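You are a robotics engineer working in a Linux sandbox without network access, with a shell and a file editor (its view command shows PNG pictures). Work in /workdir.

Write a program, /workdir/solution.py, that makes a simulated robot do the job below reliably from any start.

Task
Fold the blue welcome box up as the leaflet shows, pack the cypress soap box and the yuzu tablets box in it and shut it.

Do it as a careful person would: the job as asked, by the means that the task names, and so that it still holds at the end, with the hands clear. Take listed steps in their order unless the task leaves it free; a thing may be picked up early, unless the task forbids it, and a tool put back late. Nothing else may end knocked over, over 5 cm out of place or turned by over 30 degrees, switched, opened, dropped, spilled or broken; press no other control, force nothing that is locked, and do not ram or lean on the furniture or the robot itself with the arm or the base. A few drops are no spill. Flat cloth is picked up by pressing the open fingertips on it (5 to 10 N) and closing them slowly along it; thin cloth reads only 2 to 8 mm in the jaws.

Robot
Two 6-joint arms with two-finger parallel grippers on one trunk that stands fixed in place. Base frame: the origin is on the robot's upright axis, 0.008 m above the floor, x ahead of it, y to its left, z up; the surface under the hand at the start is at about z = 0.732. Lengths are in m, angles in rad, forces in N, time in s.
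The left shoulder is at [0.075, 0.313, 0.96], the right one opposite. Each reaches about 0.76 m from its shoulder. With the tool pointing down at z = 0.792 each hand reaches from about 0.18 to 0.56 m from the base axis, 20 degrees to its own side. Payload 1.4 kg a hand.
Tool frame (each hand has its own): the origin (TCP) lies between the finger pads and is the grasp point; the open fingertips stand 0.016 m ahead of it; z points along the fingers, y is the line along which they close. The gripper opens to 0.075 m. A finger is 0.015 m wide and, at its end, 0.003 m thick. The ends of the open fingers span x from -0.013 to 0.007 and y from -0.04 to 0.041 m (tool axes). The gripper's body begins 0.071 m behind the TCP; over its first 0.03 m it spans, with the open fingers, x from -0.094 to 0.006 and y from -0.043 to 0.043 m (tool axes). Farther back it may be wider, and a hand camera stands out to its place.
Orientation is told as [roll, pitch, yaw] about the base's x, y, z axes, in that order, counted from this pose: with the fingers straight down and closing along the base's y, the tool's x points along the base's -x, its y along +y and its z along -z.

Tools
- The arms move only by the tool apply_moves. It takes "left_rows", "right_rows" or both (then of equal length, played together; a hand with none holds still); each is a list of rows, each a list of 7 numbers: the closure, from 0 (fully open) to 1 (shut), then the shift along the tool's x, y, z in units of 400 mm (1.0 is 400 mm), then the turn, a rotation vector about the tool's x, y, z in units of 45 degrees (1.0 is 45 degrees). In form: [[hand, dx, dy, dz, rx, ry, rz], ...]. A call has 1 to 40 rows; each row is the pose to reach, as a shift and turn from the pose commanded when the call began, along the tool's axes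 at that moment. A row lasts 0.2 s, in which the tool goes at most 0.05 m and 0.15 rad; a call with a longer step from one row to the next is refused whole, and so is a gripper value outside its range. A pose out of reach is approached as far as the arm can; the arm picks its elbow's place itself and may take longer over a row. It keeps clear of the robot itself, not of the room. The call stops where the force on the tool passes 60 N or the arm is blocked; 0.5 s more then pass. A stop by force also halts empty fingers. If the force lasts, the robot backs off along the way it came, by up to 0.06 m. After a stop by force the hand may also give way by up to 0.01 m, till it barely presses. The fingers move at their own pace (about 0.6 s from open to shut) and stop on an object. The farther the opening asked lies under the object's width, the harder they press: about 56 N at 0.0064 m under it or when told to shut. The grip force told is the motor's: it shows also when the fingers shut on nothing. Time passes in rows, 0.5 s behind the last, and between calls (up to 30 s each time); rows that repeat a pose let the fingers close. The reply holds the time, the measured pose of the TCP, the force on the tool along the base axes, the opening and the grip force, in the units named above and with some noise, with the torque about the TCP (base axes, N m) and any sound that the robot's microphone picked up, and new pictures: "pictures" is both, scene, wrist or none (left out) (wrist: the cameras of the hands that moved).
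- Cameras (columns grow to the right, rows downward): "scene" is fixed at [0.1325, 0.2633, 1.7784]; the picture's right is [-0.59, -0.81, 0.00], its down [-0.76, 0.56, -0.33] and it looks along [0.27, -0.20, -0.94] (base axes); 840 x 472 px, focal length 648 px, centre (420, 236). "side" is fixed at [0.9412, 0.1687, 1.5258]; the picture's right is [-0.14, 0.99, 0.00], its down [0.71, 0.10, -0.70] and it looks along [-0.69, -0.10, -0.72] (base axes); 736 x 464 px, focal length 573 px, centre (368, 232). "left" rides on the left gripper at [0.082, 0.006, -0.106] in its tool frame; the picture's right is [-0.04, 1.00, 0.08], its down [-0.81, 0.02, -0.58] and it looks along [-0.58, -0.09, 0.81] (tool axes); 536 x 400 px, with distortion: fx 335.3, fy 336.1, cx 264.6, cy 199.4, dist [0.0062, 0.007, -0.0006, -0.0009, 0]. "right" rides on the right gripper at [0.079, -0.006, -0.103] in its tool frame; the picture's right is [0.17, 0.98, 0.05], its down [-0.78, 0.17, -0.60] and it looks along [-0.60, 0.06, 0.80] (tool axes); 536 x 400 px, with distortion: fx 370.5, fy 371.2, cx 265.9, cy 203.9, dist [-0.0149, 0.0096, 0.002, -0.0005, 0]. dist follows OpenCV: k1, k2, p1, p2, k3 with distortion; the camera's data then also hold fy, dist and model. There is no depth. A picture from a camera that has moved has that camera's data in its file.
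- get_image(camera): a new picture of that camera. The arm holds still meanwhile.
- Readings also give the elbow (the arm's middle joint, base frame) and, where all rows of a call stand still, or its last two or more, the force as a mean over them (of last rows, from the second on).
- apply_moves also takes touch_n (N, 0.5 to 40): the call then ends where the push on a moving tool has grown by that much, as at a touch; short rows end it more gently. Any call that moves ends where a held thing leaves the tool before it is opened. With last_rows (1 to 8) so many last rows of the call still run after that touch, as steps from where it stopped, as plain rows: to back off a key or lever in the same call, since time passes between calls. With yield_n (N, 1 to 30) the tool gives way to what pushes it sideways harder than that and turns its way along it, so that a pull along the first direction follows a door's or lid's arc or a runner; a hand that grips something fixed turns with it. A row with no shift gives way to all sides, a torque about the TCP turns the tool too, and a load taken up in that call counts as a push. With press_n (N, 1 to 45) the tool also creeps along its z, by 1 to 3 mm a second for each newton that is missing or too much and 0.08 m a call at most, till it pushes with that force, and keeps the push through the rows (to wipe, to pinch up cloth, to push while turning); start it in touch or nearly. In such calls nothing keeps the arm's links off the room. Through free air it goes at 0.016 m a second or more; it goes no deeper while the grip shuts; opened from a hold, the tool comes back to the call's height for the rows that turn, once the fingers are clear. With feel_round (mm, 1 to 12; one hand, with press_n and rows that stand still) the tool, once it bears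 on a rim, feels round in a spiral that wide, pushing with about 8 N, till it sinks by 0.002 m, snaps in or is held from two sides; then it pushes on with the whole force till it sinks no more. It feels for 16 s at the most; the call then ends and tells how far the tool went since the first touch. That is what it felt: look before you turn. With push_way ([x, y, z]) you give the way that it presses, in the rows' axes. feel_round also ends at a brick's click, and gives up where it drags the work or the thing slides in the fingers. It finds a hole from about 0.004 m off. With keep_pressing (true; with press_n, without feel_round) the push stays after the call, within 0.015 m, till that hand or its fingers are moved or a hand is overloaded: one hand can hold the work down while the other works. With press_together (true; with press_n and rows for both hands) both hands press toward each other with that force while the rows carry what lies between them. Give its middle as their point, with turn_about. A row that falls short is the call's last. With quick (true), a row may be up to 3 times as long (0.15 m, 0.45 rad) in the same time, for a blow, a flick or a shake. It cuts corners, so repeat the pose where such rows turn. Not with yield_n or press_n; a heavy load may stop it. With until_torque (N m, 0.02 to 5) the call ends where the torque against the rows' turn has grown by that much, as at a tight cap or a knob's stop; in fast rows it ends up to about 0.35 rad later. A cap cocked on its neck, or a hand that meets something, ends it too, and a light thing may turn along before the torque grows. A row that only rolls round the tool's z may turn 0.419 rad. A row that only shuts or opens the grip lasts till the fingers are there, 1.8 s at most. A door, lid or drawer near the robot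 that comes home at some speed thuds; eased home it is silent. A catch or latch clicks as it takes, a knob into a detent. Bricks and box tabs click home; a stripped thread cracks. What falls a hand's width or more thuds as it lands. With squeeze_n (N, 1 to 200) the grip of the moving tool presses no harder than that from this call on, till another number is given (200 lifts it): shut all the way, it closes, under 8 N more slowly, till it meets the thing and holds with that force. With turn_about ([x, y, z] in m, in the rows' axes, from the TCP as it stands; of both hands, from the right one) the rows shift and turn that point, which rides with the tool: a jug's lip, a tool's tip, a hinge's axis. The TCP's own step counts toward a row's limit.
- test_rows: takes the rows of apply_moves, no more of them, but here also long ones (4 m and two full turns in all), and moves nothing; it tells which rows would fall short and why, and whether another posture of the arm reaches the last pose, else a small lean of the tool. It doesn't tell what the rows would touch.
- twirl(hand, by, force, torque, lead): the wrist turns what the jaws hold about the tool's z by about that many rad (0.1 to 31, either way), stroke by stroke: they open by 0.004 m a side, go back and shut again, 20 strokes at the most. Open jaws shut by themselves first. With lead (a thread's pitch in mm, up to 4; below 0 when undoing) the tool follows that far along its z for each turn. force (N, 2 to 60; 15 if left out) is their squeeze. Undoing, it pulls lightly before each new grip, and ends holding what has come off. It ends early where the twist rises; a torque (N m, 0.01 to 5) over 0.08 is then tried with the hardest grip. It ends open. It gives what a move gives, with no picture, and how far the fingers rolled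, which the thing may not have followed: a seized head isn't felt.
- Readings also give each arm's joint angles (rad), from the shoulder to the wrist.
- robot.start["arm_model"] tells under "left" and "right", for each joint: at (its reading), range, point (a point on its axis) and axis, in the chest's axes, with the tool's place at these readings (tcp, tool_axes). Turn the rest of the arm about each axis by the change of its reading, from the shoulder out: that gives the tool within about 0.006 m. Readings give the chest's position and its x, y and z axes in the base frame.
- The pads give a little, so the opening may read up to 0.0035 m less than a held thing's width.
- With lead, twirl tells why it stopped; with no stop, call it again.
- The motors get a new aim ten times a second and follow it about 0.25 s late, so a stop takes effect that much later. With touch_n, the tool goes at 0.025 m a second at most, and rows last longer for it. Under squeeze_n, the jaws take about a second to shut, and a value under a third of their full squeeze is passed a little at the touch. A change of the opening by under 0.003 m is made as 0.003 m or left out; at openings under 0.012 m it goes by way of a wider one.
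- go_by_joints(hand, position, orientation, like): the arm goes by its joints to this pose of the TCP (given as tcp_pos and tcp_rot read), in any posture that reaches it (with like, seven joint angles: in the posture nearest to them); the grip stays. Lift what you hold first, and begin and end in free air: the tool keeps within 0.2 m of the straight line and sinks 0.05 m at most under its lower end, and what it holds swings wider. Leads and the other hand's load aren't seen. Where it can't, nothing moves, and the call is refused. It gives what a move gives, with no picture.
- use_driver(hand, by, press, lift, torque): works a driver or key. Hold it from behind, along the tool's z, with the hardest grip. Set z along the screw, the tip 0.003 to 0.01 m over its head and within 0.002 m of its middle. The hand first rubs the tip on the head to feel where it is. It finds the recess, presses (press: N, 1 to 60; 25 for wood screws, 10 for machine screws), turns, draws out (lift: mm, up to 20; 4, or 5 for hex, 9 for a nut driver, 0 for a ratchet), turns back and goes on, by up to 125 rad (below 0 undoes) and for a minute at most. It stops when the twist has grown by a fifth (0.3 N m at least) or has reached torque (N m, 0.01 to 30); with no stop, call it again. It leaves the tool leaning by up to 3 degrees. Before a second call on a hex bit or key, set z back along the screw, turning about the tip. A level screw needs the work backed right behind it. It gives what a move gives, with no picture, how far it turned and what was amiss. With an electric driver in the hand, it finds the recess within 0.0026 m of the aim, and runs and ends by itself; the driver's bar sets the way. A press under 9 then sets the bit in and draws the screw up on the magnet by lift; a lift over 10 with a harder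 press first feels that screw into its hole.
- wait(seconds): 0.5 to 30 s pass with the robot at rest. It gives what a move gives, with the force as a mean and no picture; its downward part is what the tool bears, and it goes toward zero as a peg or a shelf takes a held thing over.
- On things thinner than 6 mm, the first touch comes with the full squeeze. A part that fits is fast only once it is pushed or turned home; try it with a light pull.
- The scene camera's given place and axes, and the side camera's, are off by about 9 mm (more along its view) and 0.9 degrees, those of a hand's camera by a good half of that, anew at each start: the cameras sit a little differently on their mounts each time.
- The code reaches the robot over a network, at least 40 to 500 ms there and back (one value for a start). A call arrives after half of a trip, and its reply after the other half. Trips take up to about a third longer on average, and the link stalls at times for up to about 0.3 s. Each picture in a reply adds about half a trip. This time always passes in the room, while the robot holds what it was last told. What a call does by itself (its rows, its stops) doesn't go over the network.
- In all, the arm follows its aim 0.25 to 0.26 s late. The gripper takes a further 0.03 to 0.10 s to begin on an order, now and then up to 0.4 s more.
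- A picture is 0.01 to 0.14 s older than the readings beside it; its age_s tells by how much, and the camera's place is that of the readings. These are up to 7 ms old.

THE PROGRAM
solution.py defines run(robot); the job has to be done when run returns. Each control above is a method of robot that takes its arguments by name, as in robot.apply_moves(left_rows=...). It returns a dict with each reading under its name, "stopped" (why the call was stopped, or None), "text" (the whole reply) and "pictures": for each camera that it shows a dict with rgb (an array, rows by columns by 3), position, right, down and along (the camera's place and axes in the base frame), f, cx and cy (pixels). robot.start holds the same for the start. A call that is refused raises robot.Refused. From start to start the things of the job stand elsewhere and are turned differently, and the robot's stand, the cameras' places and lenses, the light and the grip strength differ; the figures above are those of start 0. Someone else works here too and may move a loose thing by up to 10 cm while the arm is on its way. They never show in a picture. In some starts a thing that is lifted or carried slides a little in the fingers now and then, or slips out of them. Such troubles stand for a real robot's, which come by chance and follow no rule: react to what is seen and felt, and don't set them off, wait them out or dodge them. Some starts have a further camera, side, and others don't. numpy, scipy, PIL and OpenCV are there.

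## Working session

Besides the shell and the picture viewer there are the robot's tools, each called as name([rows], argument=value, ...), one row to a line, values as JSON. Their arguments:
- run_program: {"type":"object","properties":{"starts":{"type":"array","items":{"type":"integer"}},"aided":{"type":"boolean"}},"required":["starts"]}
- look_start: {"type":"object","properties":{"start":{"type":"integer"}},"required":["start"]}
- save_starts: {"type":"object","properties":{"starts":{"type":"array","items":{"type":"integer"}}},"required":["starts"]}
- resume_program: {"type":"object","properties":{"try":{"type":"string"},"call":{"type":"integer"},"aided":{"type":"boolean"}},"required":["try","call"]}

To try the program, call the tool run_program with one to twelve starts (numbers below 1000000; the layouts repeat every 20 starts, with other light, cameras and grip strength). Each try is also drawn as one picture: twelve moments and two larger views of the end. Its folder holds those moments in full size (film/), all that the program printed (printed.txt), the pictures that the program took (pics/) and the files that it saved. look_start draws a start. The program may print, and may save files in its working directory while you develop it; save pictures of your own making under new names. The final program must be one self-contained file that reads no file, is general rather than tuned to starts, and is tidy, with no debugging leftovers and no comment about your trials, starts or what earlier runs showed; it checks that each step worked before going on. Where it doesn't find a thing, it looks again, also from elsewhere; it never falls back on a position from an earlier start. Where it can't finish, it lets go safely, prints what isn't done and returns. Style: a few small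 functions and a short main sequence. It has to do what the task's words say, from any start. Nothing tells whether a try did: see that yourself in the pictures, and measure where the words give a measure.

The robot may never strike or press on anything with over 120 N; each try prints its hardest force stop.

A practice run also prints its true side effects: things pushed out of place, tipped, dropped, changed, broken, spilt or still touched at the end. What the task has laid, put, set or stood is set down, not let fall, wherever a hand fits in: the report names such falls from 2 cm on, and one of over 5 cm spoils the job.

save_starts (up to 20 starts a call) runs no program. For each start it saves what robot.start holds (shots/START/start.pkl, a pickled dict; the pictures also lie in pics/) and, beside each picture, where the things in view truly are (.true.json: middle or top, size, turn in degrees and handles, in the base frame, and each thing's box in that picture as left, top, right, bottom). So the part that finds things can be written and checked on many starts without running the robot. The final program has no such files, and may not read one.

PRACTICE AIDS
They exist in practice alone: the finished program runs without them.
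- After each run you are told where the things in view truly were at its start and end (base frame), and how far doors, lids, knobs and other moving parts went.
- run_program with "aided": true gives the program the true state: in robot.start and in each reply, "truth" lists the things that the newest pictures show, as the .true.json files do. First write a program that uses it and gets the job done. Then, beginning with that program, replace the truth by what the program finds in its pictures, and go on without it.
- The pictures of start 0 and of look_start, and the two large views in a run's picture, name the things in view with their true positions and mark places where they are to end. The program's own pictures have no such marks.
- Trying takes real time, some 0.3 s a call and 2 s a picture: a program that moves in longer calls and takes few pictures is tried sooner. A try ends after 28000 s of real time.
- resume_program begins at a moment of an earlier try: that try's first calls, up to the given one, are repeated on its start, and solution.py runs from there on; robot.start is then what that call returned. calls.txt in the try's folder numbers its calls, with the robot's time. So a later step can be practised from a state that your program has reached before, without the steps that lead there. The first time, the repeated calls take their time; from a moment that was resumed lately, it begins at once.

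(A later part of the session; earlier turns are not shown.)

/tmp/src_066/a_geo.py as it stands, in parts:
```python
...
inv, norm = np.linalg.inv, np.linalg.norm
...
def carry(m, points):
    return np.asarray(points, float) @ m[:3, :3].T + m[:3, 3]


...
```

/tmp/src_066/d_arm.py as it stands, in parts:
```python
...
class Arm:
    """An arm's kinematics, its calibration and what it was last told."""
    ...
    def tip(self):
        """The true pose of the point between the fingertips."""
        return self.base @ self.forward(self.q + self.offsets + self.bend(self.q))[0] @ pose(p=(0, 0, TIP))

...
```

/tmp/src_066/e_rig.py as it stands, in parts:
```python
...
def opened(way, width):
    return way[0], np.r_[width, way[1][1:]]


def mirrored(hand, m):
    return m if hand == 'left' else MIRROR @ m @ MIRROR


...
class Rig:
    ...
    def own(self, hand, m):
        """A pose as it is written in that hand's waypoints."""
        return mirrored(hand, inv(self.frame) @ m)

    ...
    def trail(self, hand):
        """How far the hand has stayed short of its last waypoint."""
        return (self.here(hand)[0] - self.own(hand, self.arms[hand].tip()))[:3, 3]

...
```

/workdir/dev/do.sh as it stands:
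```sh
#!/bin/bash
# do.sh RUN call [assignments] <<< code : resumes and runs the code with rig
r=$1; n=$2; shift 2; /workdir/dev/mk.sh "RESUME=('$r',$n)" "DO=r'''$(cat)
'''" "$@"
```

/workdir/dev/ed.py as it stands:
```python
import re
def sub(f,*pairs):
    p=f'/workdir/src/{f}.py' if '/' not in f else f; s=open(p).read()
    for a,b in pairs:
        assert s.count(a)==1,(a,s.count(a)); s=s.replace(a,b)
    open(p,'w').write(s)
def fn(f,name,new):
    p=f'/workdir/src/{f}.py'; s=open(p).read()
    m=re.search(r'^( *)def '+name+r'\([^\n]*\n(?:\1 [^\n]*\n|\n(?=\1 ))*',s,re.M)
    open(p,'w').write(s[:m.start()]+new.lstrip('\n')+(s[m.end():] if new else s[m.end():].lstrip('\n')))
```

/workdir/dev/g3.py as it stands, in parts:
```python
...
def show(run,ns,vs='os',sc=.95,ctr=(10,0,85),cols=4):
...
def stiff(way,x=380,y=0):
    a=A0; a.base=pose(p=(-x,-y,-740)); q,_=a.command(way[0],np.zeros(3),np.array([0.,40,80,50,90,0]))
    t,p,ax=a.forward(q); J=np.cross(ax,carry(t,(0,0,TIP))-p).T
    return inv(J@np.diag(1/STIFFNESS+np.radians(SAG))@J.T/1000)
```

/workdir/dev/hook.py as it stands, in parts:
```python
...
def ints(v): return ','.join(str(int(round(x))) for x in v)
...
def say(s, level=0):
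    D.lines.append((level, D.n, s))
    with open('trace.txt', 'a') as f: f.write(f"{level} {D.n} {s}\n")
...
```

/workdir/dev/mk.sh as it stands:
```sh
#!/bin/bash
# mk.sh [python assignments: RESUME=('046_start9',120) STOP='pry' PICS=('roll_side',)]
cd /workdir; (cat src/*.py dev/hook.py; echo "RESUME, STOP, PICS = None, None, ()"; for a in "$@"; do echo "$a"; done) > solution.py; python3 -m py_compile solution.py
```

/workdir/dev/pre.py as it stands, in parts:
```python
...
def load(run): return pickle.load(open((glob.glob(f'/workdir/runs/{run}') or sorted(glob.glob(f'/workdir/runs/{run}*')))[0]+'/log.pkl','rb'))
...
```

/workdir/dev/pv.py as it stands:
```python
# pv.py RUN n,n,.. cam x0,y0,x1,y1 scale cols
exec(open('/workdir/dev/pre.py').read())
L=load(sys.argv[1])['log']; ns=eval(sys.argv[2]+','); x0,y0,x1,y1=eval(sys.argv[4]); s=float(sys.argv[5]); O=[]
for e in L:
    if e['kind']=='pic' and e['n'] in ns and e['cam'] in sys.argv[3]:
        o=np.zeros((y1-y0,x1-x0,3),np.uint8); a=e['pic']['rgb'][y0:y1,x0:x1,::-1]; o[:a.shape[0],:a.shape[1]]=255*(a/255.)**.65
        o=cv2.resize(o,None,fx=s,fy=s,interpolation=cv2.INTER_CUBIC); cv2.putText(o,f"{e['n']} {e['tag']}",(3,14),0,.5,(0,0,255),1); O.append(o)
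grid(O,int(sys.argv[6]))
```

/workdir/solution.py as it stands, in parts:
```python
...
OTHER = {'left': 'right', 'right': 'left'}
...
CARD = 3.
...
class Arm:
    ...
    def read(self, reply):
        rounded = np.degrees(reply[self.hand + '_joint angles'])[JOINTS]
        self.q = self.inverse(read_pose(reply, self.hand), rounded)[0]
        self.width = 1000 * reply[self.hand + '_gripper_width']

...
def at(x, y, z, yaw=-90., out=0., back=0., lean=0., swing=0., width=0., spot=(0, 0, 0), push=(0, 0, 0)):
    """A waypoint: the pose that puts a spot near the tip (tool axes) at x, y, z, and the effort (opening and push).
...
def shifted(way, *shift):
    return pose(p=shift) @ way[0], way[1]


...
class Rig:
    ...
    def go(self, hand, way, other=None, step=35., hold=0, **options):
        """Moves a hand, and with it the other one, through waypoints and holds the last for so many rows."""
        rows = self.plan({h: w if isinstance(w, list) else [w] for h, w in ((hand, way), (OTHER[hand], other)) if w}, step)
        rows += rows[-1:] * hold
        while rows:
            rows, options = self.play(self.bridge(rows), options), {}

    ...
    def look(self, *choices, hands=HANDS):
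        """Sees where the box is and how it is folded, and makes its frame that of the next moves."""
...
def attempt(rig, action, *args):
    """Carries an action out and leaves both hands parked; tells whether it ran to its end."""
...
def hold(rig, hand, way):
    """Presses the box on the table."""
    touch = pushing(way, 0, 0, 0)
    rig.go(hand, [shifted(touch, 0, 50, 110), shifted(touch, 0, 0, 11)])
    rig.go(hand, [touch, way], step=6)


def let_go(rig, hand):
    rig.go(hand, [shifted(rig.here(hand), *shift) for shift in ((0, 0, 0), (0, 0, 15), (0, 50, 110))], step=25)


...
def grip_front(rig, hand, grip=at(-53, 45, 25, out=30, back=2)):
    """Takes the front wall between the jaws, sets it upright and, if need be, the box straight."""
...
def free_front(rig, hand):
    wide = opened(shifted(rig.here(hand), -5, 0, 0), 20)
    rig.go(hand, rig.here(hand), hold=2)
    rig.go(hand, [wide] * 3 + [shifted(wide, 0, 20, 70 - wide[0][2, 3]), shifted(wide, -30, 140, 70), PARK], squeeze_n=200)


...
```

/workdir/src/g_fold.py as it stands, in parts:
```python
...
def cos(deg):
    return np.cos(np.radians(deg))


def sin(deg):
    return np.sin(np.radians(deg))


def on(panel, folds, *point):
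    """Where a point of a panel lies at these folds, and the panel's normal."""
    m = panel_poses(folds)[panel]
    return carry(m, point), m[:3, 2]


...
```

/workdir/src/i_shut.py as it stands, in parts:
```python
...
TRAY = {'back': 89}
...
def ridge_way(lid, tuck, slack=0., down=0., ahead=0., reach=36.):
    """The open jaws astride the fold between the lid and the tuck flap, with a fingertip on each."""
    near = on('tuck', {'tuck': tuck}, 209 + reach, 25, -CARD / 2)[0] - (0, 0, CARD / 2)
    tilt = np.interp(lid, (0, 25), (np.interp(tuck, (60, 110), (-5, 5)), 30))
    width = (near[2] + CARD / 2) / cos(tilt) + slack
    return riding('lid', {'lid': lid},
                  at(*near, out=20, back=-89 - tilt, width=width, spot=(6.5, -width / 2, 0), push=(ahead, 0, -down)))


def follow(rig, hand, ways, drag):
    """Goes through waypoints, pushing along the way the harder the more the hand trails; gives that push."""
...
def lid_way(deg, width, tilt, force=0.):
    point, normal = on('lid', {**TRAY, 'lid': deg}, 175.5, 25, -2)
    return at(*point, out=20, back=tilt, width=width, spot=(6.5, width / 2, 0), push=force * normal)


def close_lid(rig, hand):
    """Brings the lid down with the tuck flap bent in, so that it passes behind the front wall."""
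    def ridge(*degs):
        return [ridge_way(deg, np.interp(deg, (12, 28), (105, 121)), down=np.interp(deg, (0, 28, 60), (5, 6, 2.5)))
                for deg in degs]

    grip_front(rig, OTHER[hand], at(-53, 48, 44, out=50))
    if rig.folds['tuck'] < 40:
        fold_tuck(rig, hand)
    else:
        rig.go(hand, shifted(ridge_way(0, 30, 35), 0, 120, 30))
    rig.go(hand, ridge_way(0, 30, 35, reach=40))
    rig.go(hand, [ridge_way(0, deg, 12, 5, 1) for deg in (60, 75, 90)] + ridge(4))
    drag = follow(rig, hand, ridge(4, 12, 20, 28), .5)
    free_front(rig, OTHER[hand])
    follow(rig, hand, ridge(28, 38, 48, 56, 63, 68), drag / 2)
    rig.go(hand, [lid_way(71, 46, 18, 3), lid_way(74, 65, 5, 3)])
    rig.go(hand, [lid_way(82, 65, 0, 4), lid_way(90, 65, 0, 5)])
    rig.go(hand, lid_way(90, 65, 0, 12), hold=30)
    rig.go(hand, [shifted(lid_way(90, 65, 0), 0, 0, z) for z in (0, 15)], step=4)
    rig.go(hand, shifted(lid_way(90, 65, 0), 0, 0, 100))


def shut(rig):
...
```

View /workdir/v/m.png

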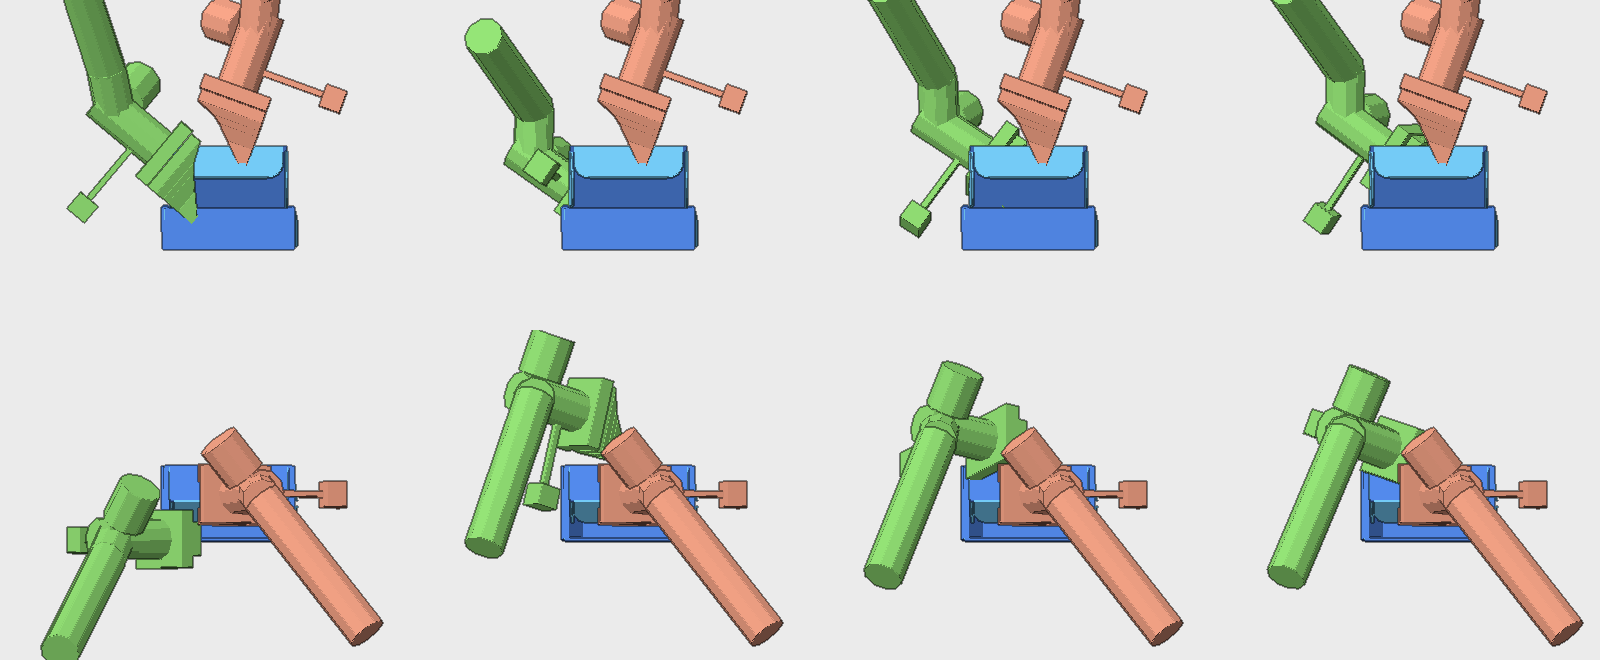

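```bash
cd /workdir && cp src/i_shut.py keep/i_shut_072.py && cat > /tmp/e.py <<'EOF'
exec(open('/workdir/dev/ed.py').read())
sub('i_shut',
 ("    grip_front(rig, OTHER[hand], at(-53, 48, 44, out=50))\n", "    hold(rig, OTHER[hand], at(0, 90.5, 61, yaw=0, out=35, push=(0, 0, -28)))\n    rig.look(hands=[hand])\n"),
 ("""    drag = follow(rig, hand, ridge(4, 12, 20, 28), .5)
    free_front(rig, OTHER[hand])
    follow(rig, hand, ridge(28, 38, 48, 56, 63, 68), drag / 2)
""", """    follow(rig, hand, ridge(4, 12, 20, 28, 38, 48, 56, 63, 68), .5)
"""),
 ("    rig.go(hand, shifted(lid_way(90, 65, 0), 0, 0, 100))\n", "    rig.go(hand, shifted(lid_way(90, 65, 0), 0, 0, 100))\n    let_go(rig, OTHER[hand])\n"),
 ("209 + reach, 25, -CARD / 2", "209 + reach, 10, -CARD / 2"), ("175.5, 25, -2", "175.5, 10, -2"),
 ("np.interp(deg, (12, 28), (105, 121)), down=np.interp(deg, (0, 28, 60), (5, 6, 2.5))", "np.interp(deg, (15, 40), (105, 120)), down=np.interp(deg, (0, 28, 60), (5, 5, 2))"))
EOF
python3 /tmp/e.py && diff keep/i_shut_072.py src/i_shut.py | grep -c '^>' ; grep -n "def ridge(" -A3 keep/sol_071.py; dev/do.sh 071_start37 423 "FINE=('lid','tuck','right_grasp_force')" <<'EOF'
attempt(rig, close_lid, 'right')
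EOF
tail -5 solution.py
```

```text
7
1364:    def ridge(*degs):
1365-        return [ridge_way(deg, np.interp(deg, (28, 48), (105, 123)), down=np.interp(deg, (0, 28, 60), (5, 4, 2.5)))
1366-                for deg in degs]
1367-
RESUME, STOP, PICS = None, None, ()
RESUME=('071_start37',423)
DO=r'''attempt(rig, close_lid, 'right')
'''
FINE=('lid','tuck','right_grasp_force')
```

resume_program(try="071_start37", call=423, aided=true)

```text
start 37: the program ran to its end; ended at 1028 s after 27 calls; force stops 0; side effects: none; picture: runs/073_start37/film.png
truly, at the start (base frame, m): blue welcome box middle [0.319, -0.067, 0.743], turned -101.0 degrees; cypress soap box middle [0.576, -0.334, 0.75], turned 0.0 degrees; blue welcome box inside top [0.323, -0.068, 0.744], turned -101.0 degrees; yuzu tablets box middle [0.492, 0.277, 0.75], turned 167.0 degrees; blue welcome box left wall top middle [0.347, 0.085, 0.743], turned to -0.0 degrees (shut 90.0, open 0.0); blue welcome box left outer wall middle [0.341, 0.054, 0.743], turned to -0.0 degrees (shut 90.0, open 0.0); blue welcome box left inner wall middle [0.353, 0.116, 0.743], turned to -0.0 degrees (shut 90.0, open 0.0); blue welcome box left front ear middle [0.262, 0.058, 0.743], turned to -0.0 degrees (shut 90.0, open 0.0); blue welcome box left back ear middle [0.417, 0.029, 0.743], turned to 0.0 degrees (shut 90.0, open 0.0); blue welcome box front wall middle [0.24, -0.052, 0.743], turned to 0.0 degrees (shut 90.0, open 0.0); blue welcome box back wall middle [0.398, -0.081, 0.743], turned to -0.0 degrees (shut 90.0, open 0.0); blue welcome box left lid wing middle [0.495, 0.005, 0.743], turned to 0.0 degrees (shut 90.0, open 0.0); blue welcome box lid middle [0.476, -0.096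, 0.743], turned to -0.0 degrees (shut 90.0, open 0.0); blue welcome box right front ear middle [0.221, -0.163, 0.743], turned to -0.0 degrees (shut 90.0, open 0.0); blue welcome box right outer wall middle [0.297, -0.187, 0.743], turned to -0.0 degrees (shut 90.0, open 0.0); blue welcome box right back ear middle [0.376, -0.192, 0.743], turned to 0.0 degrees (shut 90.0, open 0.0)
truly, at the end (base frame, m): blue welcome box middle [0.395, 0.012, 0.743], turned -88.0 degrees; cypress soap box middle [0.408, 0.016, 0.753], turned 92.0 degrees; yuzu tablets box middle [0.404, 0.011, 0.771], turned 92.0 degrees; blue welcome box left wall top middle [0.392, 0.102, 0.8], turned to 92.4 degrees (shut 90.0, open 0.0); blue welcome box left outer wall middle [0.392, 0.106, 0.772], turned to 89.5 degrees (shut 90.0, open 0.0); blue welcome box right wall top middle [0.398, -0.078, 0.8], turned to 92.8 degrees (shut 90.0, open 0.0); blue welcome box left lid wing middle [0.394, 0.093, 0.777], turned to 91.7 degrees (shut 90.0, open 0.0); blue welcome box left inner wall middle [0.393, 0.098, 0.772], turned to 86.9 degrees (shut 90.0, open 0.0); blue welcome box right outer wall middle [0.398, -0.081, 0.772], turned to 89.5 degrees (shut 90.0, open 0.0); blue welcome box right inner wall middle [0.398, -0.074, 0.772], turned to 86.4 degrees (shut 90.0, open 0.0); blue welcome box right lid wing middle [0.399, -0.07, 0.777], turned to 90.7 degrees (shut 90.0, open 0.0); blue welcome box right back ear middle [0.427, -0.077, 0.77], turned to 89.5 degrees (shut 90.0, open 0.0); blue welcome box front wall middle [0.343, 0.01, 0.771], turned to 89.3 degrees (shut 90.0, open 0.0); blue welcome box lid middle [0.396, 0.012, 0.798], turned to 91.4 degrees (shut 90.0, open 0.0); blue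 welcome box tuck flap middle [0.347, 0.01, 0.771], turned to 88.1 degrees (shut 90.0, open 0.0); blue welcome box back wall middle [0.446, 0.014, 0.772], turned to 91.1 degrees (shut 90.0, open 0.0)
truly, parts that move: blue welcome box left wall top turns from 90 (shut) to 0 (open) degrees: -0 at the start, -0 to 92.4 on the way, 92.4 at the end; blue welcome box left outer wall turns from 90 (shut) to 0 (open) degrees: -0 at the start, -0 to 90.4 on the way, 89.5 at the end; blue welcome box left inner wall turns from 90 (shut) to 0 (open) degrees: -0 at the start, -0 to 86.9 on the way, 86.9 at the end; blue welcome box left front ear turns from 90 (shut) to 0 (open) degrees: -0 at the start, -0 to -0 on the way, -0 at the end; blue welcome box left back ear turns from 90 (shut) to 0 (open) degrees: 0 at the start, 0 to 90 on the way, 90 at the end; blue welcome box front wall turns from 90 (shut) to 0 (open) degrees: 0 at the start, 0 to 90.6 on the way, 89.3 at the end; blue welcome box back wall turns from 90 (shut) to 0 (open) degrees: -0 at the start, -0 to 91.3 on the way, 91.1 at the end; blue welcome box left lid wing turns from 90 (shut) to 0 (open) degrees: 0 at the start, 0 to 91.7 on the way, 91.7 at the end
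STOP 94 s
```

```bash
cd /workdir && cat runs/073_start37/trace.txt | cut -c1-200
```

```text
0 423 close_lid right
1 424 hold+3 || l 0,90,75 e0,0,3 -0.5 -1.2 0.1
1 425 hold+4 || l -3,92,55 e-3,2,-6 -0.5 -1.2 0.0
0 427   look 386,16,-1 e1,-1,-1 front89-1 back90+0 lfe89+5 lbe90-3 lw92-1 lo90+2 lt92-11 li87-5 rfe89-8 rbe89-8 rw91-2 ro90+0 rt93-1 ri86+3
1 428 fold_tuck+6 || r 54,31,181 e0,1,0 -0.5 -1.2 0.1
1 429 fold_tuck+7 || r 54,31,179 e0,1,-1 -0.5 -1.2 0.1
1 430 fold_tuck+8 || r 54,31,180 e0,1,-1 w2 -0.4 -1.1 32.1
1 431 fold_tuck+9 back=86 lid=-8 tuck=92|| r 55,30,162 e1,0,2 w2 -7.9 92.5 32.1
1 432 fold_tuck+10 back=89 lid=-1 tuck=59|| r 37,31,172 e2,1,1 w2 -0.6 59.1 32.0
1 433 fold_tuck+11 tuck=52|| r 31,30,226 e-1,0,1 -0.6 52.2 0.2
1 434 close_lid+12 || r 65,5,201 e2,1,2 -0.6 52.2 0.1
1 435 close_lid+13 back=91 lid=11 tuck=96|| r 26,10,149 e-5,6,-1 10.9 96.2 0.4
1 436 follow+4 lid=20 tuck=102|| r 12,9,139 e-8,5,-5 19.8 101.7 0.7
1 437 follow+4 lid=30 tuck=100|| r 0,11,127 e-10,7,-7 30.4 100.0 1.5
1 438 follow+4 lid=42 tuck=97|| r -13,11,113 e-16,7,-10 42.1 97.1 1.8
1 439 follow+4 lid=50 tuck=104|| r -19,11,103 e-14,7,-8 49.9 104.4 3.2
1 440 follow+4 lid=59|| r -25,11,92 e-13,7,-9 58.8 104.1 0.4
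1 441 follow+4 || r -27,10,91 e-10,7,-1 59.6 103.2 1.8
1 442 follow+4 front=91 lid=62|box 3,0,3| r -26,10,86 e-5,6,3 62.5 105.1 1.9
1 443 follow+4 lid=73 tuck=102|box 4,0,4| r -27,10,73 e-5,7,-3 73.0 102.4 1.1
1 444 close_lid+15 front=89 lid=70|box 4,0,4| r -37,6,79 e6,3,-1 70.0 102.2 0.7
1 445 close_lid+16 lid=90 tuck=90|box 4,0,4| r -41,7,60 e5,3,-5 90.1 89.5 0.9
1 446 close_lid+17 |box 4,0,4| r -42,7,57 e4,4,-8 91.4 88.1 0.1
1 447 close_lid+18 |box 4,0,4| r -44,6,77 e2,2,-3 91.4 88.1 0.0
1 448 close_lid+19 |box 4,0,4| r -45,5,163 e1,1,-1 91.4 88.1 0.0
1 449 let_go+1 |box 3,-3,4| l -4,140,170 e-2,-1,-1 91.4 88.1 0.3
1 450 park+2 |box 3,-3,4| l -104,223,175 e1,-2,0 r -103,226,174 e2,1,-1 91.4 88.1 0.0
0 450   c 13,4,90 z3 t0 y 9,-1,90 z21 t0
0 450 STOP
```

```bash
cd /workdir && grep -h "seat+" runs/071_start37/trace.txt runs/071_start21/trace.txt | cut -c1-150; python3 dev/pv.py 073_start37 427 right 0,0,536,400 1.5 1; ls runs/073_start37/film
```

```text
1 271 seat+7 || r -9,88,71 e1,1,1
1 272 seat+8 rt=93 ri=86|| r -18,93,54 e-8,6,-7
1 273 seat+9 || r -30,147,109 e0,0,-2
1 311 seat+7 || l -9,87,71 e1,0,1
1 312 seat+8 lt=92 li=87|| l -19,93,52 e-9,6,-9
1 313 seat+9 || l -29,147,111 e1,0,0
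1 247 seat+7 || r -9,88,71 e1,1,1
1 248 seat+8 || r -19,94,55 e-9,7,-6
1 249 seat+9 || r -28,146,111 e2,-1,0
1 286 seat+7 || l -10,85,70 e0,-2,0
1 287 seat+8 || l -19,91,54 e-9,4,-7
1 288 seat+9 || l -31,148,111 e-1,1,0
00_969s.png
01_969s.png
02_975s.png
03_975s.png
04_975s.png
05_975s.png
06_1027s.png
07_1027s.png
08_1027s.png
09_1027s.png
10_1028s.png
11_1028s.png
```

View /workdir/v/m.png

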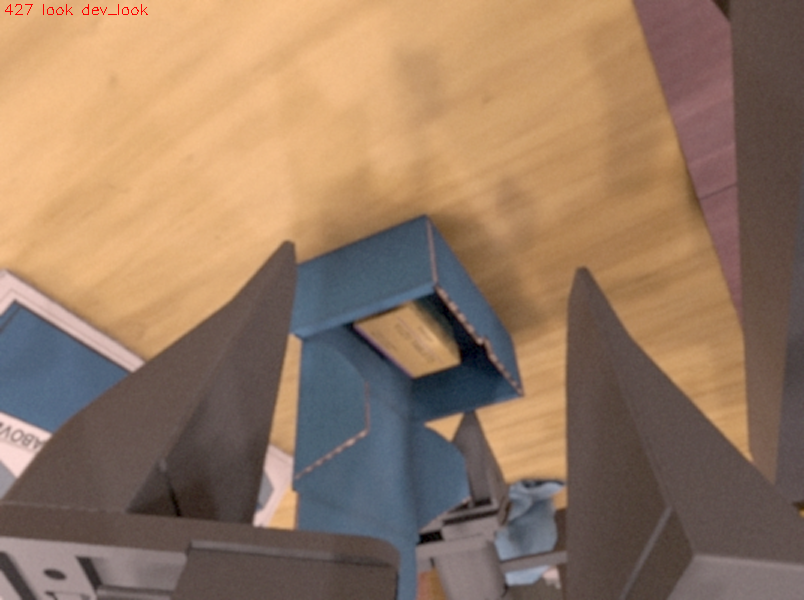

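```bash
cd /workdir && cat > /tmp/e.py <<'EOF'
exec(open('/workdir/dev/ed.py').read())
fn('i_shut','follow','''def follow(rig, hand, ways):
    """Goes through waypoints, aiming past each by as much as the soft arm has given way."""
    lead = np.zeros(3)
    for way in ways:
        rig.go(hand, shifted(way, *lead))
        lead = np.clip(lead + .7 * rig.trail(hand), -22, 22)
''')
sub('i_shut',
 ("""    rig.go(hand, [ridge_way(0, deg, 12, 5, 1) for deg in (60, 75, 90)] + ridge(4))
    follow(rig, hand, ridge(4, 12, 20, 28, 38, 48, 56, 63, 68), .5)
""", """    rig.go(hand, [ridge_way(0, deg, 12, 5, 1) for deg in (60, 75, 90)])
    follow(rig, hand, ridge(4, 12, 20, 28, 36, 44, 50, 55, 60, 64, 68))
"""),
 ("np.interp(deg, (15, 40), (105, 120)), down=np.interp(deg, (0, 28, 60), (5, 5, 2))", "np.interp(deg, (15, 44), (105, 118)), down=np.interp(deg, (0, 28, 60), (5, 4, 2))"))
EOF
python3 /tmp/e.py && grep -c lead src/i_shut.py; dev/do.sh 071_start37 423 "FINE=('lid','tuck','right_grasp_force')" <<'EOF'
attempt(rig, close_lid, 'right')
EOF
```

```text
3
```

resume_program(try="071_start37", call=423, aided=true)

```text
start 37: the program ran to its end; ended at 1032 s after 30 calls; force stops 0; side effects: none; picture: runs/074_start37/film.png
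truly, at the start (base frame, m): blue welcome box middle [0.319, -0.067, 0.743], turned -101.0 degrees; cypress soap box middle [0.576, -0.334, 0.75], turned 0.0 degrees; blue welcome box inside top [0.323, -0.068, 0.744], turned -101.0 degrees; yuzu tablets box middle [0.492, 0.277, 0.75], turned 167.0 degrees; blue welcome box left wall top middle [0.347, 0.085, 0.743], turned to -0.0 degrees (shut 90.0, open 0.0); blue welcome box left outer wall middle [0.341, 0.054, 0.743], turned to -0.0 degrees (shut 90.0, open 0.0); blue welcome box left inner wall middle [0.353, 0.116, 0.743], turned to -0.0 degrees (shut 90.0, open 0.0); blue welcome box left front ear middle [0.262, 0.058, 0.743], turned to -0.0 degrees (shut 90.0, open 0.0); blue welcome box left back ear middle [0.417, 0.029, 0.743], turned to 0.0 degrees (shut 90.0, open 0.0); blue welcome box front wall middle [0.24, -0.052, 0.743], turned to 0.0 degrees (shut 90.0, open 0.0); blue welcome box back wall middle [0.398, -0.081, 0.743], turned to -0.0 degrees (shut 90.0, open 0.0); blue welcome box left lid wing middle [0.495, 0.005, 0.743], turned to 0.0 degrees (shut 90.0, open 0.0); blue welcome box lid middle [0.476, -0.096, 0.743], turned to -0.0 degrees (shut 90.0, open 0.0); blue welcome box right front ear middle [0.221, -0.163, 0.743], turned to -0.0 degrees (shut 90.0, open 0.0); blue welcome box right outer wall middle [0.297, -0.187, 0.743], turned to -0.0 degrees (shut 90.0, open 0.0); blue welcome box right back ear middle [0.376, -0.192, 0.743], turned to 0.0 degrees (shut 90.0, open 0.0)
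truly, at the end (base frame, m): blue welcome box middle [0.362, 0.01, 0.743], turned -100.0 degrees; cypress soap box middle [0.373, 0.009, 0.753], turned 79.0 degrees; yuzu tablets box middle [0.368, 0.005, 0.771], turned 79.0 degrees; blue welcome box right lid wing middle [0.364, -0.073, 0.843], turned to 90.7 degrees (shut 90.0, open 0.0); blue welcome box left lid wing middle [0.393, 0.087, 0.843], turned to 91.7 degrees (shut 90.0, open 0.0); blue welcome box left wall top middle [0.378, 0.099, 0.8], turned to 92.4 degrees (shut 90.0, open 0.0); blue welcome box right wall top middle [0.346, -0.079, 0.8], turned to 92.8 degrees (shut 90.0, open 0.0); blue welcome box left front ear middle [0.35, 0.104, 0.77], turned to 89.4 degrees (shut 90.0, open 0.0); blue welcome box left outer wall middle [0.379, 0.102, 0.772], turned to 89.5 degrees (shut 90.0, open 0.0); blue welcome box right outer wall middle [0.345, -0.082, 0.772], turned to 89.5 degrees (shut 90.0, open 0.0); blue welcome box left inner wall middle [0.378, 0.095, 0.772], turned to 86.9 degrees (shut 90.0, open 0.0); blue welcome box right inner wall middle [0.347, -0.075, 0.772], turned to 86.4 degrees (shut 90.0, open 0.0); blue welcome box tuck flap middle [0.359, 0.01, 0.894], turned to 79.2 degrees (shut 90.0, open 0.0); blue welcome box right back ear middle [0.374, -0.084, 0.77], turned to 89.4 degrees (shut 90.0, open 0.0); blue welcome box front wall middle [0.311, 0.019, 0.771], turned to 89.5 degrees (shut 90.0, open 0.0); blue welcome box lid middle [0.398, 0.003, 0.849], turned to 15.6 degrees (shut 90.0, open 0.0)
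truly, parts that move: blue welcome box left wall top turns from 90 (shut) to 0 (open) degrees: -0 at the start, -0 to 92.4 on the way, 92.4 at the end; blue welcome box left outer wall turns from 90 (shut) to 0 (open) degrees: -0 at the start, -0 to 90.4 on the way, 89.5 at the end; blue welcome box left inner wall turns from 90 (shut) to 0 (open) degrees: -0 at the start, -0 to 86.9 on the way, 86.9 at the end; blue welcome box left front ear turns from 90 (shut) to 0 (open) degrees: -0 at the start, -0 to 89.4 on the way, 89.4 at the end; blue welcome box left back ear turns from 90 (shut) to 0 (open) degrees: 0 at the start, 0 to 90 on the way, 90 at the end; blue welcome box front wall turns from 90 (shut) to 0 (open) degrees: 0 at the start, 0 to 89.5 on the way, 89.5 at the end; blue welcome box back wall turns from 90 (shut) to 0 (open) degrees: -0 at the start, -0 to 91.3 on the way, 90.8 at the end; blue welcome box left lid wing turns from 90 (shut) to 0 (open) degrees: 0 at the start, 0 to 91.7 on the way, 91.7 at the end
STOP 125 s
```

```bash
cd /workdir && cat runs/074_start37/trace.txt | cut -c1-200 | tail -n +10
```

```text
1 433 fold_tuck+11 tuck=53|| r 31,31,227 e0,1,1 -1.4 52.9 0.0
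1 434 close_lid+12 || r 66,5,202 e2,1,3 -1.4 52.9 0.1
1 435 close_lid+13 lid=5 tuck=85|| r 42,10,160 e-1,6,-3 5.4 84.9 0.0
1 436 follow+4 back=91 lid=10 tuck=98|| r 25,9,149 e-6,5,-1 10.5 98.3 0.0
1 437 follow+4 lid=16 tuck=103|| r 17,8,141 e-7,8,-3 15.8 103.4 0.8
1 438 follow+4 lid=19|| r 13,8,138 e-6,14,1 18.7 103.3 0.7
1 439 follow+4 lid=32 tuck=110|| r -2,7,119 e-18,22,-7 32.3 109.7 1.6
1 440 follow+4 lid=36 tuck=117|| r -5,4,111 e-23,22,-12 35.6 116.9 0.7
1 441 follow+4 lid=33 tuck=126|| r -2,1,109 e-14,19,-13 33.3 125.8 0.9
1 442 follow+4 tuck=128|| r -2,-1,109 e-10,17,-11 32.2 128.3 0.9
1 443 follow+4 lid=32 tuck=132|| r -1,-4,107 e-6,15,-7 31.6 132.2 0.9
1 444 follow+4 tuck=137|| r 0,-6,104 e-1,12,-4 31.1 136.7 0.8
1 445 follow+4 || r 2,-7,100 e2,11,-3 31.5 137.2 2.3
1 446 follow+4 lid=34|| r 1,-8,98 e3,10,0 34.2 137.9 2.6
1 447 close_lid+15 lid=29 tuck=88|| r -12,-8,100 e31,-12,20 29.1 87.9 5.4
1 448 close_lid+16 lid=26 tuck=94|| r -7,-9,96 e39,-13,31 26.1 94.5 4.5
1 449 close_lid+17 lid=28 tuck=107|| r -3,-8,81 e43,-12,16 28.1 107.3 5.0
1 450 close_lid+18 lid=22|box -22,-4,-4| r -17,-2,88 e29,-6,8 21.6 107.3 2.5
1 451 close_lid+19 lid=16 tuck=79|box -36,-7,-7| r -45,6,163 e1,3,-2 15.6 79.2 0.0
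1 452 let_go+1 |box -30,-6,-8| l -2,139,170 e-1,-1,-1 15.6 79.2 0.0
1 453 park+2 |box -30,-6,-8| l -104,225,174 e1,0,-1 r -103,226,176 e2,1,1 15.6 79.2 0.0
0 453   c 11,1,89 z3 t0 y 7,-4,89 z21 t0
0 453 STOP
```

```bash
cd /workdir && cat > /tmp/e.py <<'EOF'
exec(open('/workdir/dev/ed.py').read())
sub('i_shut',("lead + .7 * rig.trail(hand), -22, 22", ".3 * lead + .7 * rig.trail(hand), -22, 22"))
EOF
python3 /tmp/e.py && dev/do.sh 071_start37 423 "FINE=('lid','tuck','right_grasp_force')" <<'EOF'
attempt(rig, close_lid, 'right')
EOF
```

```text
(no output)
```

resume_program(try="071_start37", call=423, aided=true)

```text
start 37: the program ran to its end; ended at 1030 s after 30 calls; force stops 0; side effects: none; picture: runs/075_start37/film.png
truly, at the start (base frame, m): blue welcome box middle [0.319, -0.067, 0.743], turned -101.0 degrees; cypress soap box middle [0.576, -0.334, 0.75], turned 0.0 degrees; blue welcome box inside top [0.323, -0.068, 0.744], turned -101.0 degrees; yuzu tablets box middle [0.492, 0.277, 0.75], turned 167.0 degrees; blue welcome box left wall top middle [0.347, 0.085, 0.743], turned to -0.0 degrees (shut 90.0, open 0.0); blue welcome box left outer wall middle [0.341, 0.054, 0.743], turned to -0.0 degrees (shut 90.0, open 0.0); blue welcome box left inner wall middle [0.353, 0.116, 0.743], turned to -0.0 degrees (shut 90.0, open 0.0); blue welcome box left front ear middle [0.262, 0.058, 0.743], turned to -0.0 degrees (shut 90.0, open 0.0); blue welcome box left back ear middle [0.417, 0.029, 0.743], turned to 0.0 degrees (shut 90.0, open 0.0); blue welcome box front wall middle [0.24, -0.052, 0.743], turned to 0.0 degrees (shut 90.0, open 0.0); blue welcome box back wall middle [0.398, -0.081, 0.743], turned to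 -0.0 degrees (shut 90.0, open 0.0); blue welcome box left lid wing middle [0.495, 0.005, 0.743], turned to 0.0 degrees (shut 90.0, open 0.0); blue welcome box lid middle [0.476, -0.096, 0.743], turned to -0.0 degrees (shut 90.0, open 0.0); blue welcome box right front ear middle [0.221, -0.163, 0.743], turned to -0.0 degrees (shut 90.0, open 0.0); blue welcome box right outer wall middle [0.297, -0.187, 0.743], turned to -0.0 degrees (shut 90.0, open 0.0); blue welcome box right back ear middle [0.376, -0.192, 0.743], turned to 0.0 degrees (shut 90.0, open 0.0)
truly, at the end (base frame, m): blue welcome box middle [0.394, 0.013, 0.743], turned -88.0 degrees; cypress soap box middle [0.407, 0.017, 0.753], turned 92.0 degrees; yuzu tablets box middle [0.402, 0.011, 0.771], turned 92.0 degrees; blue welcome box left wall top middle [0.391, 0.103, 0.8], turned to 92.3 degrees (shut 90.0, open 0.0); blue welcome box left outer wall middle [0.391, 0.106, 0.772], turned to 89.5 degrees (shut 90.0, open 0.0); blue welcome box right wall top middle [0.397, -0.077, 0.8], turned to 92.8 degrees (shut 90.0, open 0.0); blue welcome box left lid wing middle [0.392, 0.094, 0.777], turned to 91.7 degrees (shut 90.0, open 0.0); blue welcome box left inner wall middle [0.391, 0.099, 0.772], turned to 86.9 degrees (shut 90.0, open 0.0); blue welcome box right outer wall middle [0.397, -0.081, 0.772], turned to 89.5 degrees (shut 90.0, open 0.0); blue welcome box right inner wall middle [0.397, -0.074, 0.772], turned to 86.4 degrees (shut 90.0, open 0.0); blue welcome box right lid wing middle [0.398, -0.069, 0.777], turned to 90.7 degrees (shut 90.0, open 0.0); blue welcome box right back ear middle [0.426, -0.076, 0.77], turned to 89.5 degrees (shut 90.0, open 0.0); blue welcome box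 lid middle [0.395, 0.013, 0.798], turned to 91.4 degrees (shut 90.0, open 0.0); blue welcome box front wall middle [0.342, 0.011, 0.771], turned to 89.3 degrees (shut 90.0, open 0.0); blue welcome box tuck flap middle [0.345, 0.011, 0.771], turned to 88.2 degrees (shut 90.0, open 0.0); blue welcome box back wall middle [0.445, 0.014, 0.772], turned to 91.1 degrees (shut 90.0, open 0.0)
truly, parts that move: blue welcome box left wall top turns from 90 (shut) to 0 (open) degrees: -0 at the start, -0 to 92.4 on the way, 92.3 at the end; blue welcome box left outer wall turns from 90 (shut) to 0 (open) degrees: -0 at the start, -0 to 90.4 on the way, 89.5 at the end; blue welcome box left inner wall turns from 90 (shut) to 0 (open) degrees: -0 at the start, -0 to 86.9 on the way, 86.9 at the end; blue welcome box left front ear turns from 90 (shut) to 0 (open) degrees: -0 at the start, -0 to -0 on the way, -0 at the end; blue welcome box left back ear turns from 90 (shut) to 0 (open) degrees: 0 at the start, 0 to 90 on the way, 90 at the end; blue welcome box front wall turns from 90 (shut) to 0 (open) degrees: 0 at the start, 0 to 89.4 on the way, 89.3 at the end; blue welcome box back wall turns from 90 (shut) to 0 (open) degrees: -0 at the start, -0 to 91.3 on the way, 91.1 at the end; blue welcome box left lid wing turns from 90 (shut) to 0 (open) degrees: 0 at the start, 0 to 91.7 on the way, 91.7 at the end
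STOP 115 s
```

```bash
cd /workdir && cat runs/075_start37/trace.txt | cut -c1-200 | tail -n +10
```

```text
1 433 fold_tuck+11 tuck=53|| r 31,31,226 e0,1,1 -1.1 52.6 0.1
1 434 close_lid+12 || r 66,4,200 e2,0,1 -1.1 52.6 0.0
1 435 close_lid+13 lid=5 tuck=84|| r 43,10,161 e0,6,-2 5.1 83.5 0.6
1 436 follow+4 back=91 lid=10 tuck=98|| r 27,9,149 e-5,5,-1 10.2 98.0 0.3
1 437 follow+4 lid=16 tuck=103|| r 17,8,142 e-6,8,-2 16.1 102.6 0.5
1 438 follow+4 lid=25|| r 6,8,132 e-9,11,-3 24.8 103.1 1.0
1 439 follow+4 lid=35|| r -5,9,120 e-16,15,-7 35.0 103.1 0.6
1 440 follow+4 lid=45|| r -14,9,109 e-23,18,-11 44.6 103.1 1.1
1 441 follow+4 lid=54 tuck=105|| r -18,10,98 e-28,23,-18 53.9 104.7 1.3
1 442 follow+4 lid=58|| r -21,9,94 e-28,26,-20 58.0 105.5 2.0
1 443 follow+4 lid=63 tuck=107|| r -22,9,89 e-27,27,-23 62.6 107.0 1.2
1 444 follow+4 lid=66|| r -23,9,84 e-25,28,-24 66.5 107.4 1.6
1 445 follow+4 lid=72|box 2,0,3| r -23,9,76 e-23,28,-27 72.1 107.4 0.7
1 446 follow+4 lid=75|box 4,0,4| r -22,10,73 e-20,28,-26 74.9 107.4 1.0
1 447 close_lid+15 lid=70 tuck=102|box 4,0,4| r -37,5,79 e6,1,-1 70.2 102.4 1.2
1 448 close_lid+16 lid=90 tuck=90|box 4,0,4| r -40,7,60 e6,3,-5 89.8 89.8 0.5
1 449 close_lid+17 lid=91 tuck=88|box 4,0,4| r -41,6,57 e5,3,-8 91.4 88.2 0.3
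1 450 close_lid+18 |box 4,0,4| r -44,6,76 e2,2,-4 91.4 88.2 0.1
1 451 close_lid+19 |box 4,0,4| r -44,6,162 e2,2,-3 91.4 88.2 0.0
1 452 let_go+1 |box 2,-2,4| l -2,140,170 e-1,0,-1 91.4 88.2 0.0
1 453 park+2 |box 2,-2,4| l -103,223,176 e2,-2,1 r -104,226,173 e1,1,-2 91.4 88.2 0.1
0 453   c 13,4,90 z3 t0 y 8,-2,90 z21 t0
0 453 STOP
```

```bash
cd /workdir && cat > /tmp/t.py <<'EOF'
exec(open('/workdir/dev/g3.py').read())
show('075_start37',(436,441),'fst',.7,(10,20,140),3)
EOF
python3 /tmp/t.py
```

```text
(no output)
```

View /workdir/v/m.png

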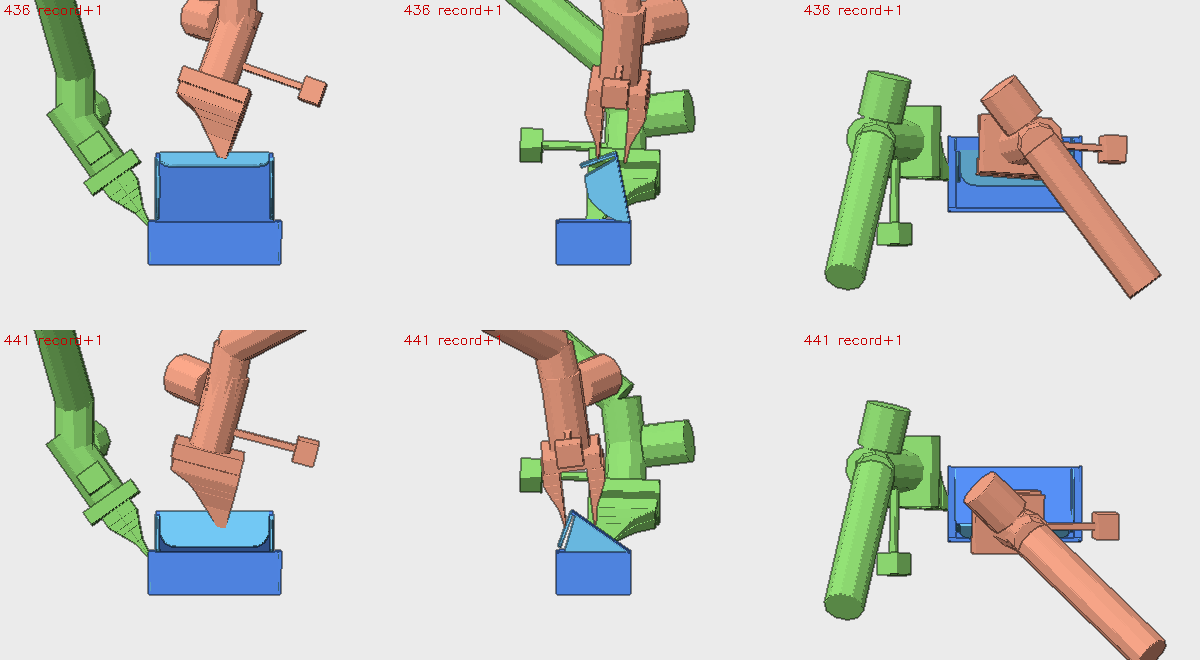

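```bash
cd /workdir && cat > /tmp/t.py <<'EOF'
exec(open('/workdir/dev/g3.py').read())
np.set_printoptions(precision=2,suppress=True)
for lid,t,e,d in ((4,105,(-5,5,-1),5),(20,107,(-9,11,-3),4.3),(44,118,(-28,23,-18),3),(55,118,(-27,27,-23),2.3)):
    K=stiff(ridge_way(lid,t)); print(K, np.linalg.eigh(K)[0], np.linalg.eigh(K)[1][:,0]); print('F',K@-np.array(e)+(0,0,-d), 'C',inv(K).round(1).tolist())
    print(ridge_way(lid,t)[0][:3,3], ridge_way(lid,t)[1])
EOF
python3 /tmp/t.py
```

```text
[[ 0.26 -0.07 -0.09]
 [-0.07  0.27  0.11]
 [-0.09  0.11  0.33]] [0.19 0.2  0.47] [ 0.39 -0.6   0.7 ]
F [ 1.52 -1.59 -5.66] C [[4.5, 0.7, 1.0], [0.7, 4.3, -1.2], [1.0, -1.2, 3.6]]
[ 31.23   3.89 150.03] [37.04  0.    0.   -0.  ]
[[ 0.25 -0.06 -0.1 ]
 [-0.06  0.28  0.13]
 [-0.1   0.13  0.37]] [0.19 0.2  0.51] [ 0.57 -0.49  0.65]
F [ 2.61 -3.27 -5.48] C [[4.6, 0.5, 1.1], [0.5, 4.2, -1.3], [1.1, -1.3, 3.4]]
[ 10.27   3.89 134.13] [40.09  0.    0.   -0.  ]
[[ 0.37 -0.13 -0.27]
 [-0.13  0.32  0.23]
 [-0.27  0.23  0.52]] [0.14 0.21 0.85] [ 0.53 -0.51  0.68]
F [ 8.34 -6.73 -6.34] C [[4.4, 0.2, 2.2], [0.2, 4.6, -1.9], [2.2, -1.9, 3.8]]
[ -9.98   3.89 105.62] [39.25  0.    0.   -0.  ]
[[ 0.53 -0.21 -0.42]
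 [-0.21  0.35  0.3 ]
 [-0.42  0.3   0.64]] [0.14 0.21 1.17] [ 0.45 -0.55  0.7 ]
F [10.3  -8.08 -6.94] C [[3.9, 0.2, 2.4], [0.2, 4.9, -2.1], [2.4, -2.1, 4.1]]
[-17.63   3.89  92.84] [39.25  0.    0.   -0.  ]
```

```bash
cd /workdir && cat > /tmp/t.py <<'EOF'
exec(open('/workdir/dev/g3.py').read())
def felt(tip,w):
    near,far=(carry(tip,(6.5,s*w/2,0))[[0,2]] for s in (-1,1))
    hinge=on('lid',TRAY,109.5,0,0)[0][[0,2]]
    d=far-hinge; lid=np.degrees(np.arctan2(-d[0],d[1])-np.arcsin(1.5/norm(d)))+1
    ridge=on('lid',{**TRAY,'lid':lid},209,0,0)[0][[0,2]]
    d=near-ridge; t=np.degrees(np.arctan2(-d[0],d[1])%(2*np.pi)+np.arcsin(1.5/norm(d)))+1-lid
    return lid,t,norm(d),norm(far-ridge)
for run in sys.argv[1:]:
    L=load(run); a=Arm.__new__(Arm); vars(a).update(L['arms']['right']); o=[]
    tags={int(l.split()[1]):l.split()[2] for l in open(f'runs/{run}/trace.txt') if l[0]=='1'}
    for e in L['log']:
        if e['kind']=='move' and tags.get(e['n'],'').startswith('follow'):
            a.q=e['qs']['right']; w=e['ws']['right']; f=e['tfolds']
            l,t,r,d=felt(mirrored('right',inv(e['tbox'])@a.tip()),w)
            o.append(f"{f['lid']:.0f}{l-f['lid']:+.0f}/{f['tuck']:.0f}{t-f['tuck']:+.0f} r{r:.0f},{d:.0f} w{w:.0f}")
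    print(run[:3],run[-2:],' | '.join(o[1::2]))
EOF
python3 /tmp/t.py 075_start37 073_start37 072_start37 071_start{21,24,25,27,28,29,35,36,37,38,39}
```

```text
075 37 16-3/103+1 r38,19 w37 | 35-1/103-1 r33,31 w41 | 54-2/105+1 r32,35 w41 | 63-5/107+1 r35,34 w41 | 72-5/107+2 r35,35 w41
073 37 30-3/100+2 r35,29 w41 | 50+1/104-2 r28,31 w37 | 60-0/103+1 r32,27 w37 | 73-2/102+3 r33,27 w37
072 37 29+1/107-1 r33,30 w38 | 46+3/109-5 r31,31 w38 | 62+1/105-6 r32,26 w38 | 70+1/104-5 r34,24 w38
071 21 22-2/103-1 r39,24 w40 | 30+2/116-3 r42,31 w41 | 53+1/121-5 r37,31 w37 | 67+0/118-5 r36,31 w37
071 24 23-3/103+0 r39,25 w41 | 33+2/116-3 r41,32 w40 | 50+2/124-3 r41,35 w38 | 64+2/123-4 r39,34 w38
071 25 24-1/106-2 r38,26 w40 | 34+2/120-4 r40,35 w40 | 53+2/125-5 r38,34 w37 | 64+1/125-5 r39,34 w37
071 27 21+2/106-2 r37,26 w40 | 35+2/114-5 r38,30 w40 | 56+1/121-5 r37,33 w37 | 68+1/120-6 r37,32 w37
071 28 23+1/104-2 r37,26 w41 | 35+2/111-4 r38,29 w40 | 56+1/115-4 r35,30 w37 | 68+1/114-7 r35,27 w37
071 29 22-3/103+1 r39,25 w41 | 31+2/119-2 r42,34 w40 | 51+1/124-3 r41,37 w38 | 64+0/124-2 r42,38 w38
071 35 22+0/104-0 r38,27 w41 | 33+2/114-2 r41,33 w41 | 42+3/121-5 r38,31 w36 | 63+1/117-5 r35,31 w36
071 36 20+2/107-3 r39,26 w41 | 35+2/113-4 r39,30 w40 | 57+1/116-4 r36,31 w37 | 67+0/116-5 r36,29 w37
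071 37 22+0/102-1 r38,24 w41 | 38+2/101-3 r36,24 w40 | 62+1/75-2 r31,17 w39 | 68+2/72-3 r32,14 w39 | 76+1/72-3 r34,11 w39
071 38 23+2/105-3 r37,27 w40 | 34+1/116-4 r40,32 w41 | 54+0/123-5 r38,33 w37 | 67+0/122-6 r37,32 w37
071 39 24+1/106-3 r37,28 w41 | 35+2/114-4 r39,31 w41 | 54+2/117-4 r37,31 w37 | 67+2/117-6 r36,30 w37
```

```bash
cd /workdir && cat > /tmp/e.py <<'EOF'
exec(open('/workdir/dev/ed.py').read())
fn('i_shut','follow','''def felt_folds(rig, hand):
    """The angles of the lid and the tuck flap, from where the fingertips touch them."""
    def bearing(tip, x, lid):
        ahead, _, up = tip - on('lid', {**TRAY, 'lid': lid}, x, 0, 0)[0]
        return 90 + np.degrees(np.arctan2(-up, -ahead) + CARD / np.hypot(up, ahead))

    arm = rig.arms[hand]
    near, far = carry(rig.own(hand, arm.tip()), [(6.5, s * arm.width / 2, 0) for s in (-1, 1)])
    lid = bearing(far, 109.5, 0)
    return lid, bearing(near, 209, lid) - lid


def lower_ridge(rig, hand):
    """Leads the lid down by its ridge; the push sets the lid's angle and the opening that of the tuck flap."""
    drag = pinch = 0.
    for lid in (4, 12, 20, 26, 32, 38, 44, 50, 56, 62, 68):
        tuck = np.interp(lid, (15, 38), (105, 118))
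        way = ridge_way(lid, tuck, 0, np.interp(lid, (0, 60), (5, 3)) + drag * sin(lid), 2 * sin(lid) - drag * cos(lid))
        rig.go(hand, opened(way, way[1][0] - pinch))
        if lid >= 20:
            short = np.subtract((lid, tuck), felt_folds(rig, hand))
            drag, pinch = np.clip((drag, pinch) + short * (.15, .3), (-2, 0), (8, 12))
''')
s=open('/workdir/src/i_shut.py').read()
a=s.index('    def ridge(*degs):'); b=s.index('    hold(rig, OTHER[hand], at(0, 90.5')
s=s[:a]+s[b:]
s=s.replace("follow(rig, hand, ridge(4, 12, 20, 28, 36, 44, 50, 55, 60, 64, 68))","lower_ridge(rig, hand)")
open('/workdir/src/i_shut.py','w').write(s)
EOF
python3 /tmp/e.py && dev/do.sh 071_start37 423 "FINE=('lid','tuck','right_grasp_force')" <<'EOF'
_ff=felt_folds
def ff(rig,h):
    o=_ff(rig,h); say(f'felt {ints(o)} w{rig.arms[h].width:.0f}'); return o
close_lid.__globals__['felt_folds']=ff
attempt(rig, close_lid, 'right')
EOF
```

```text
(no output)
```

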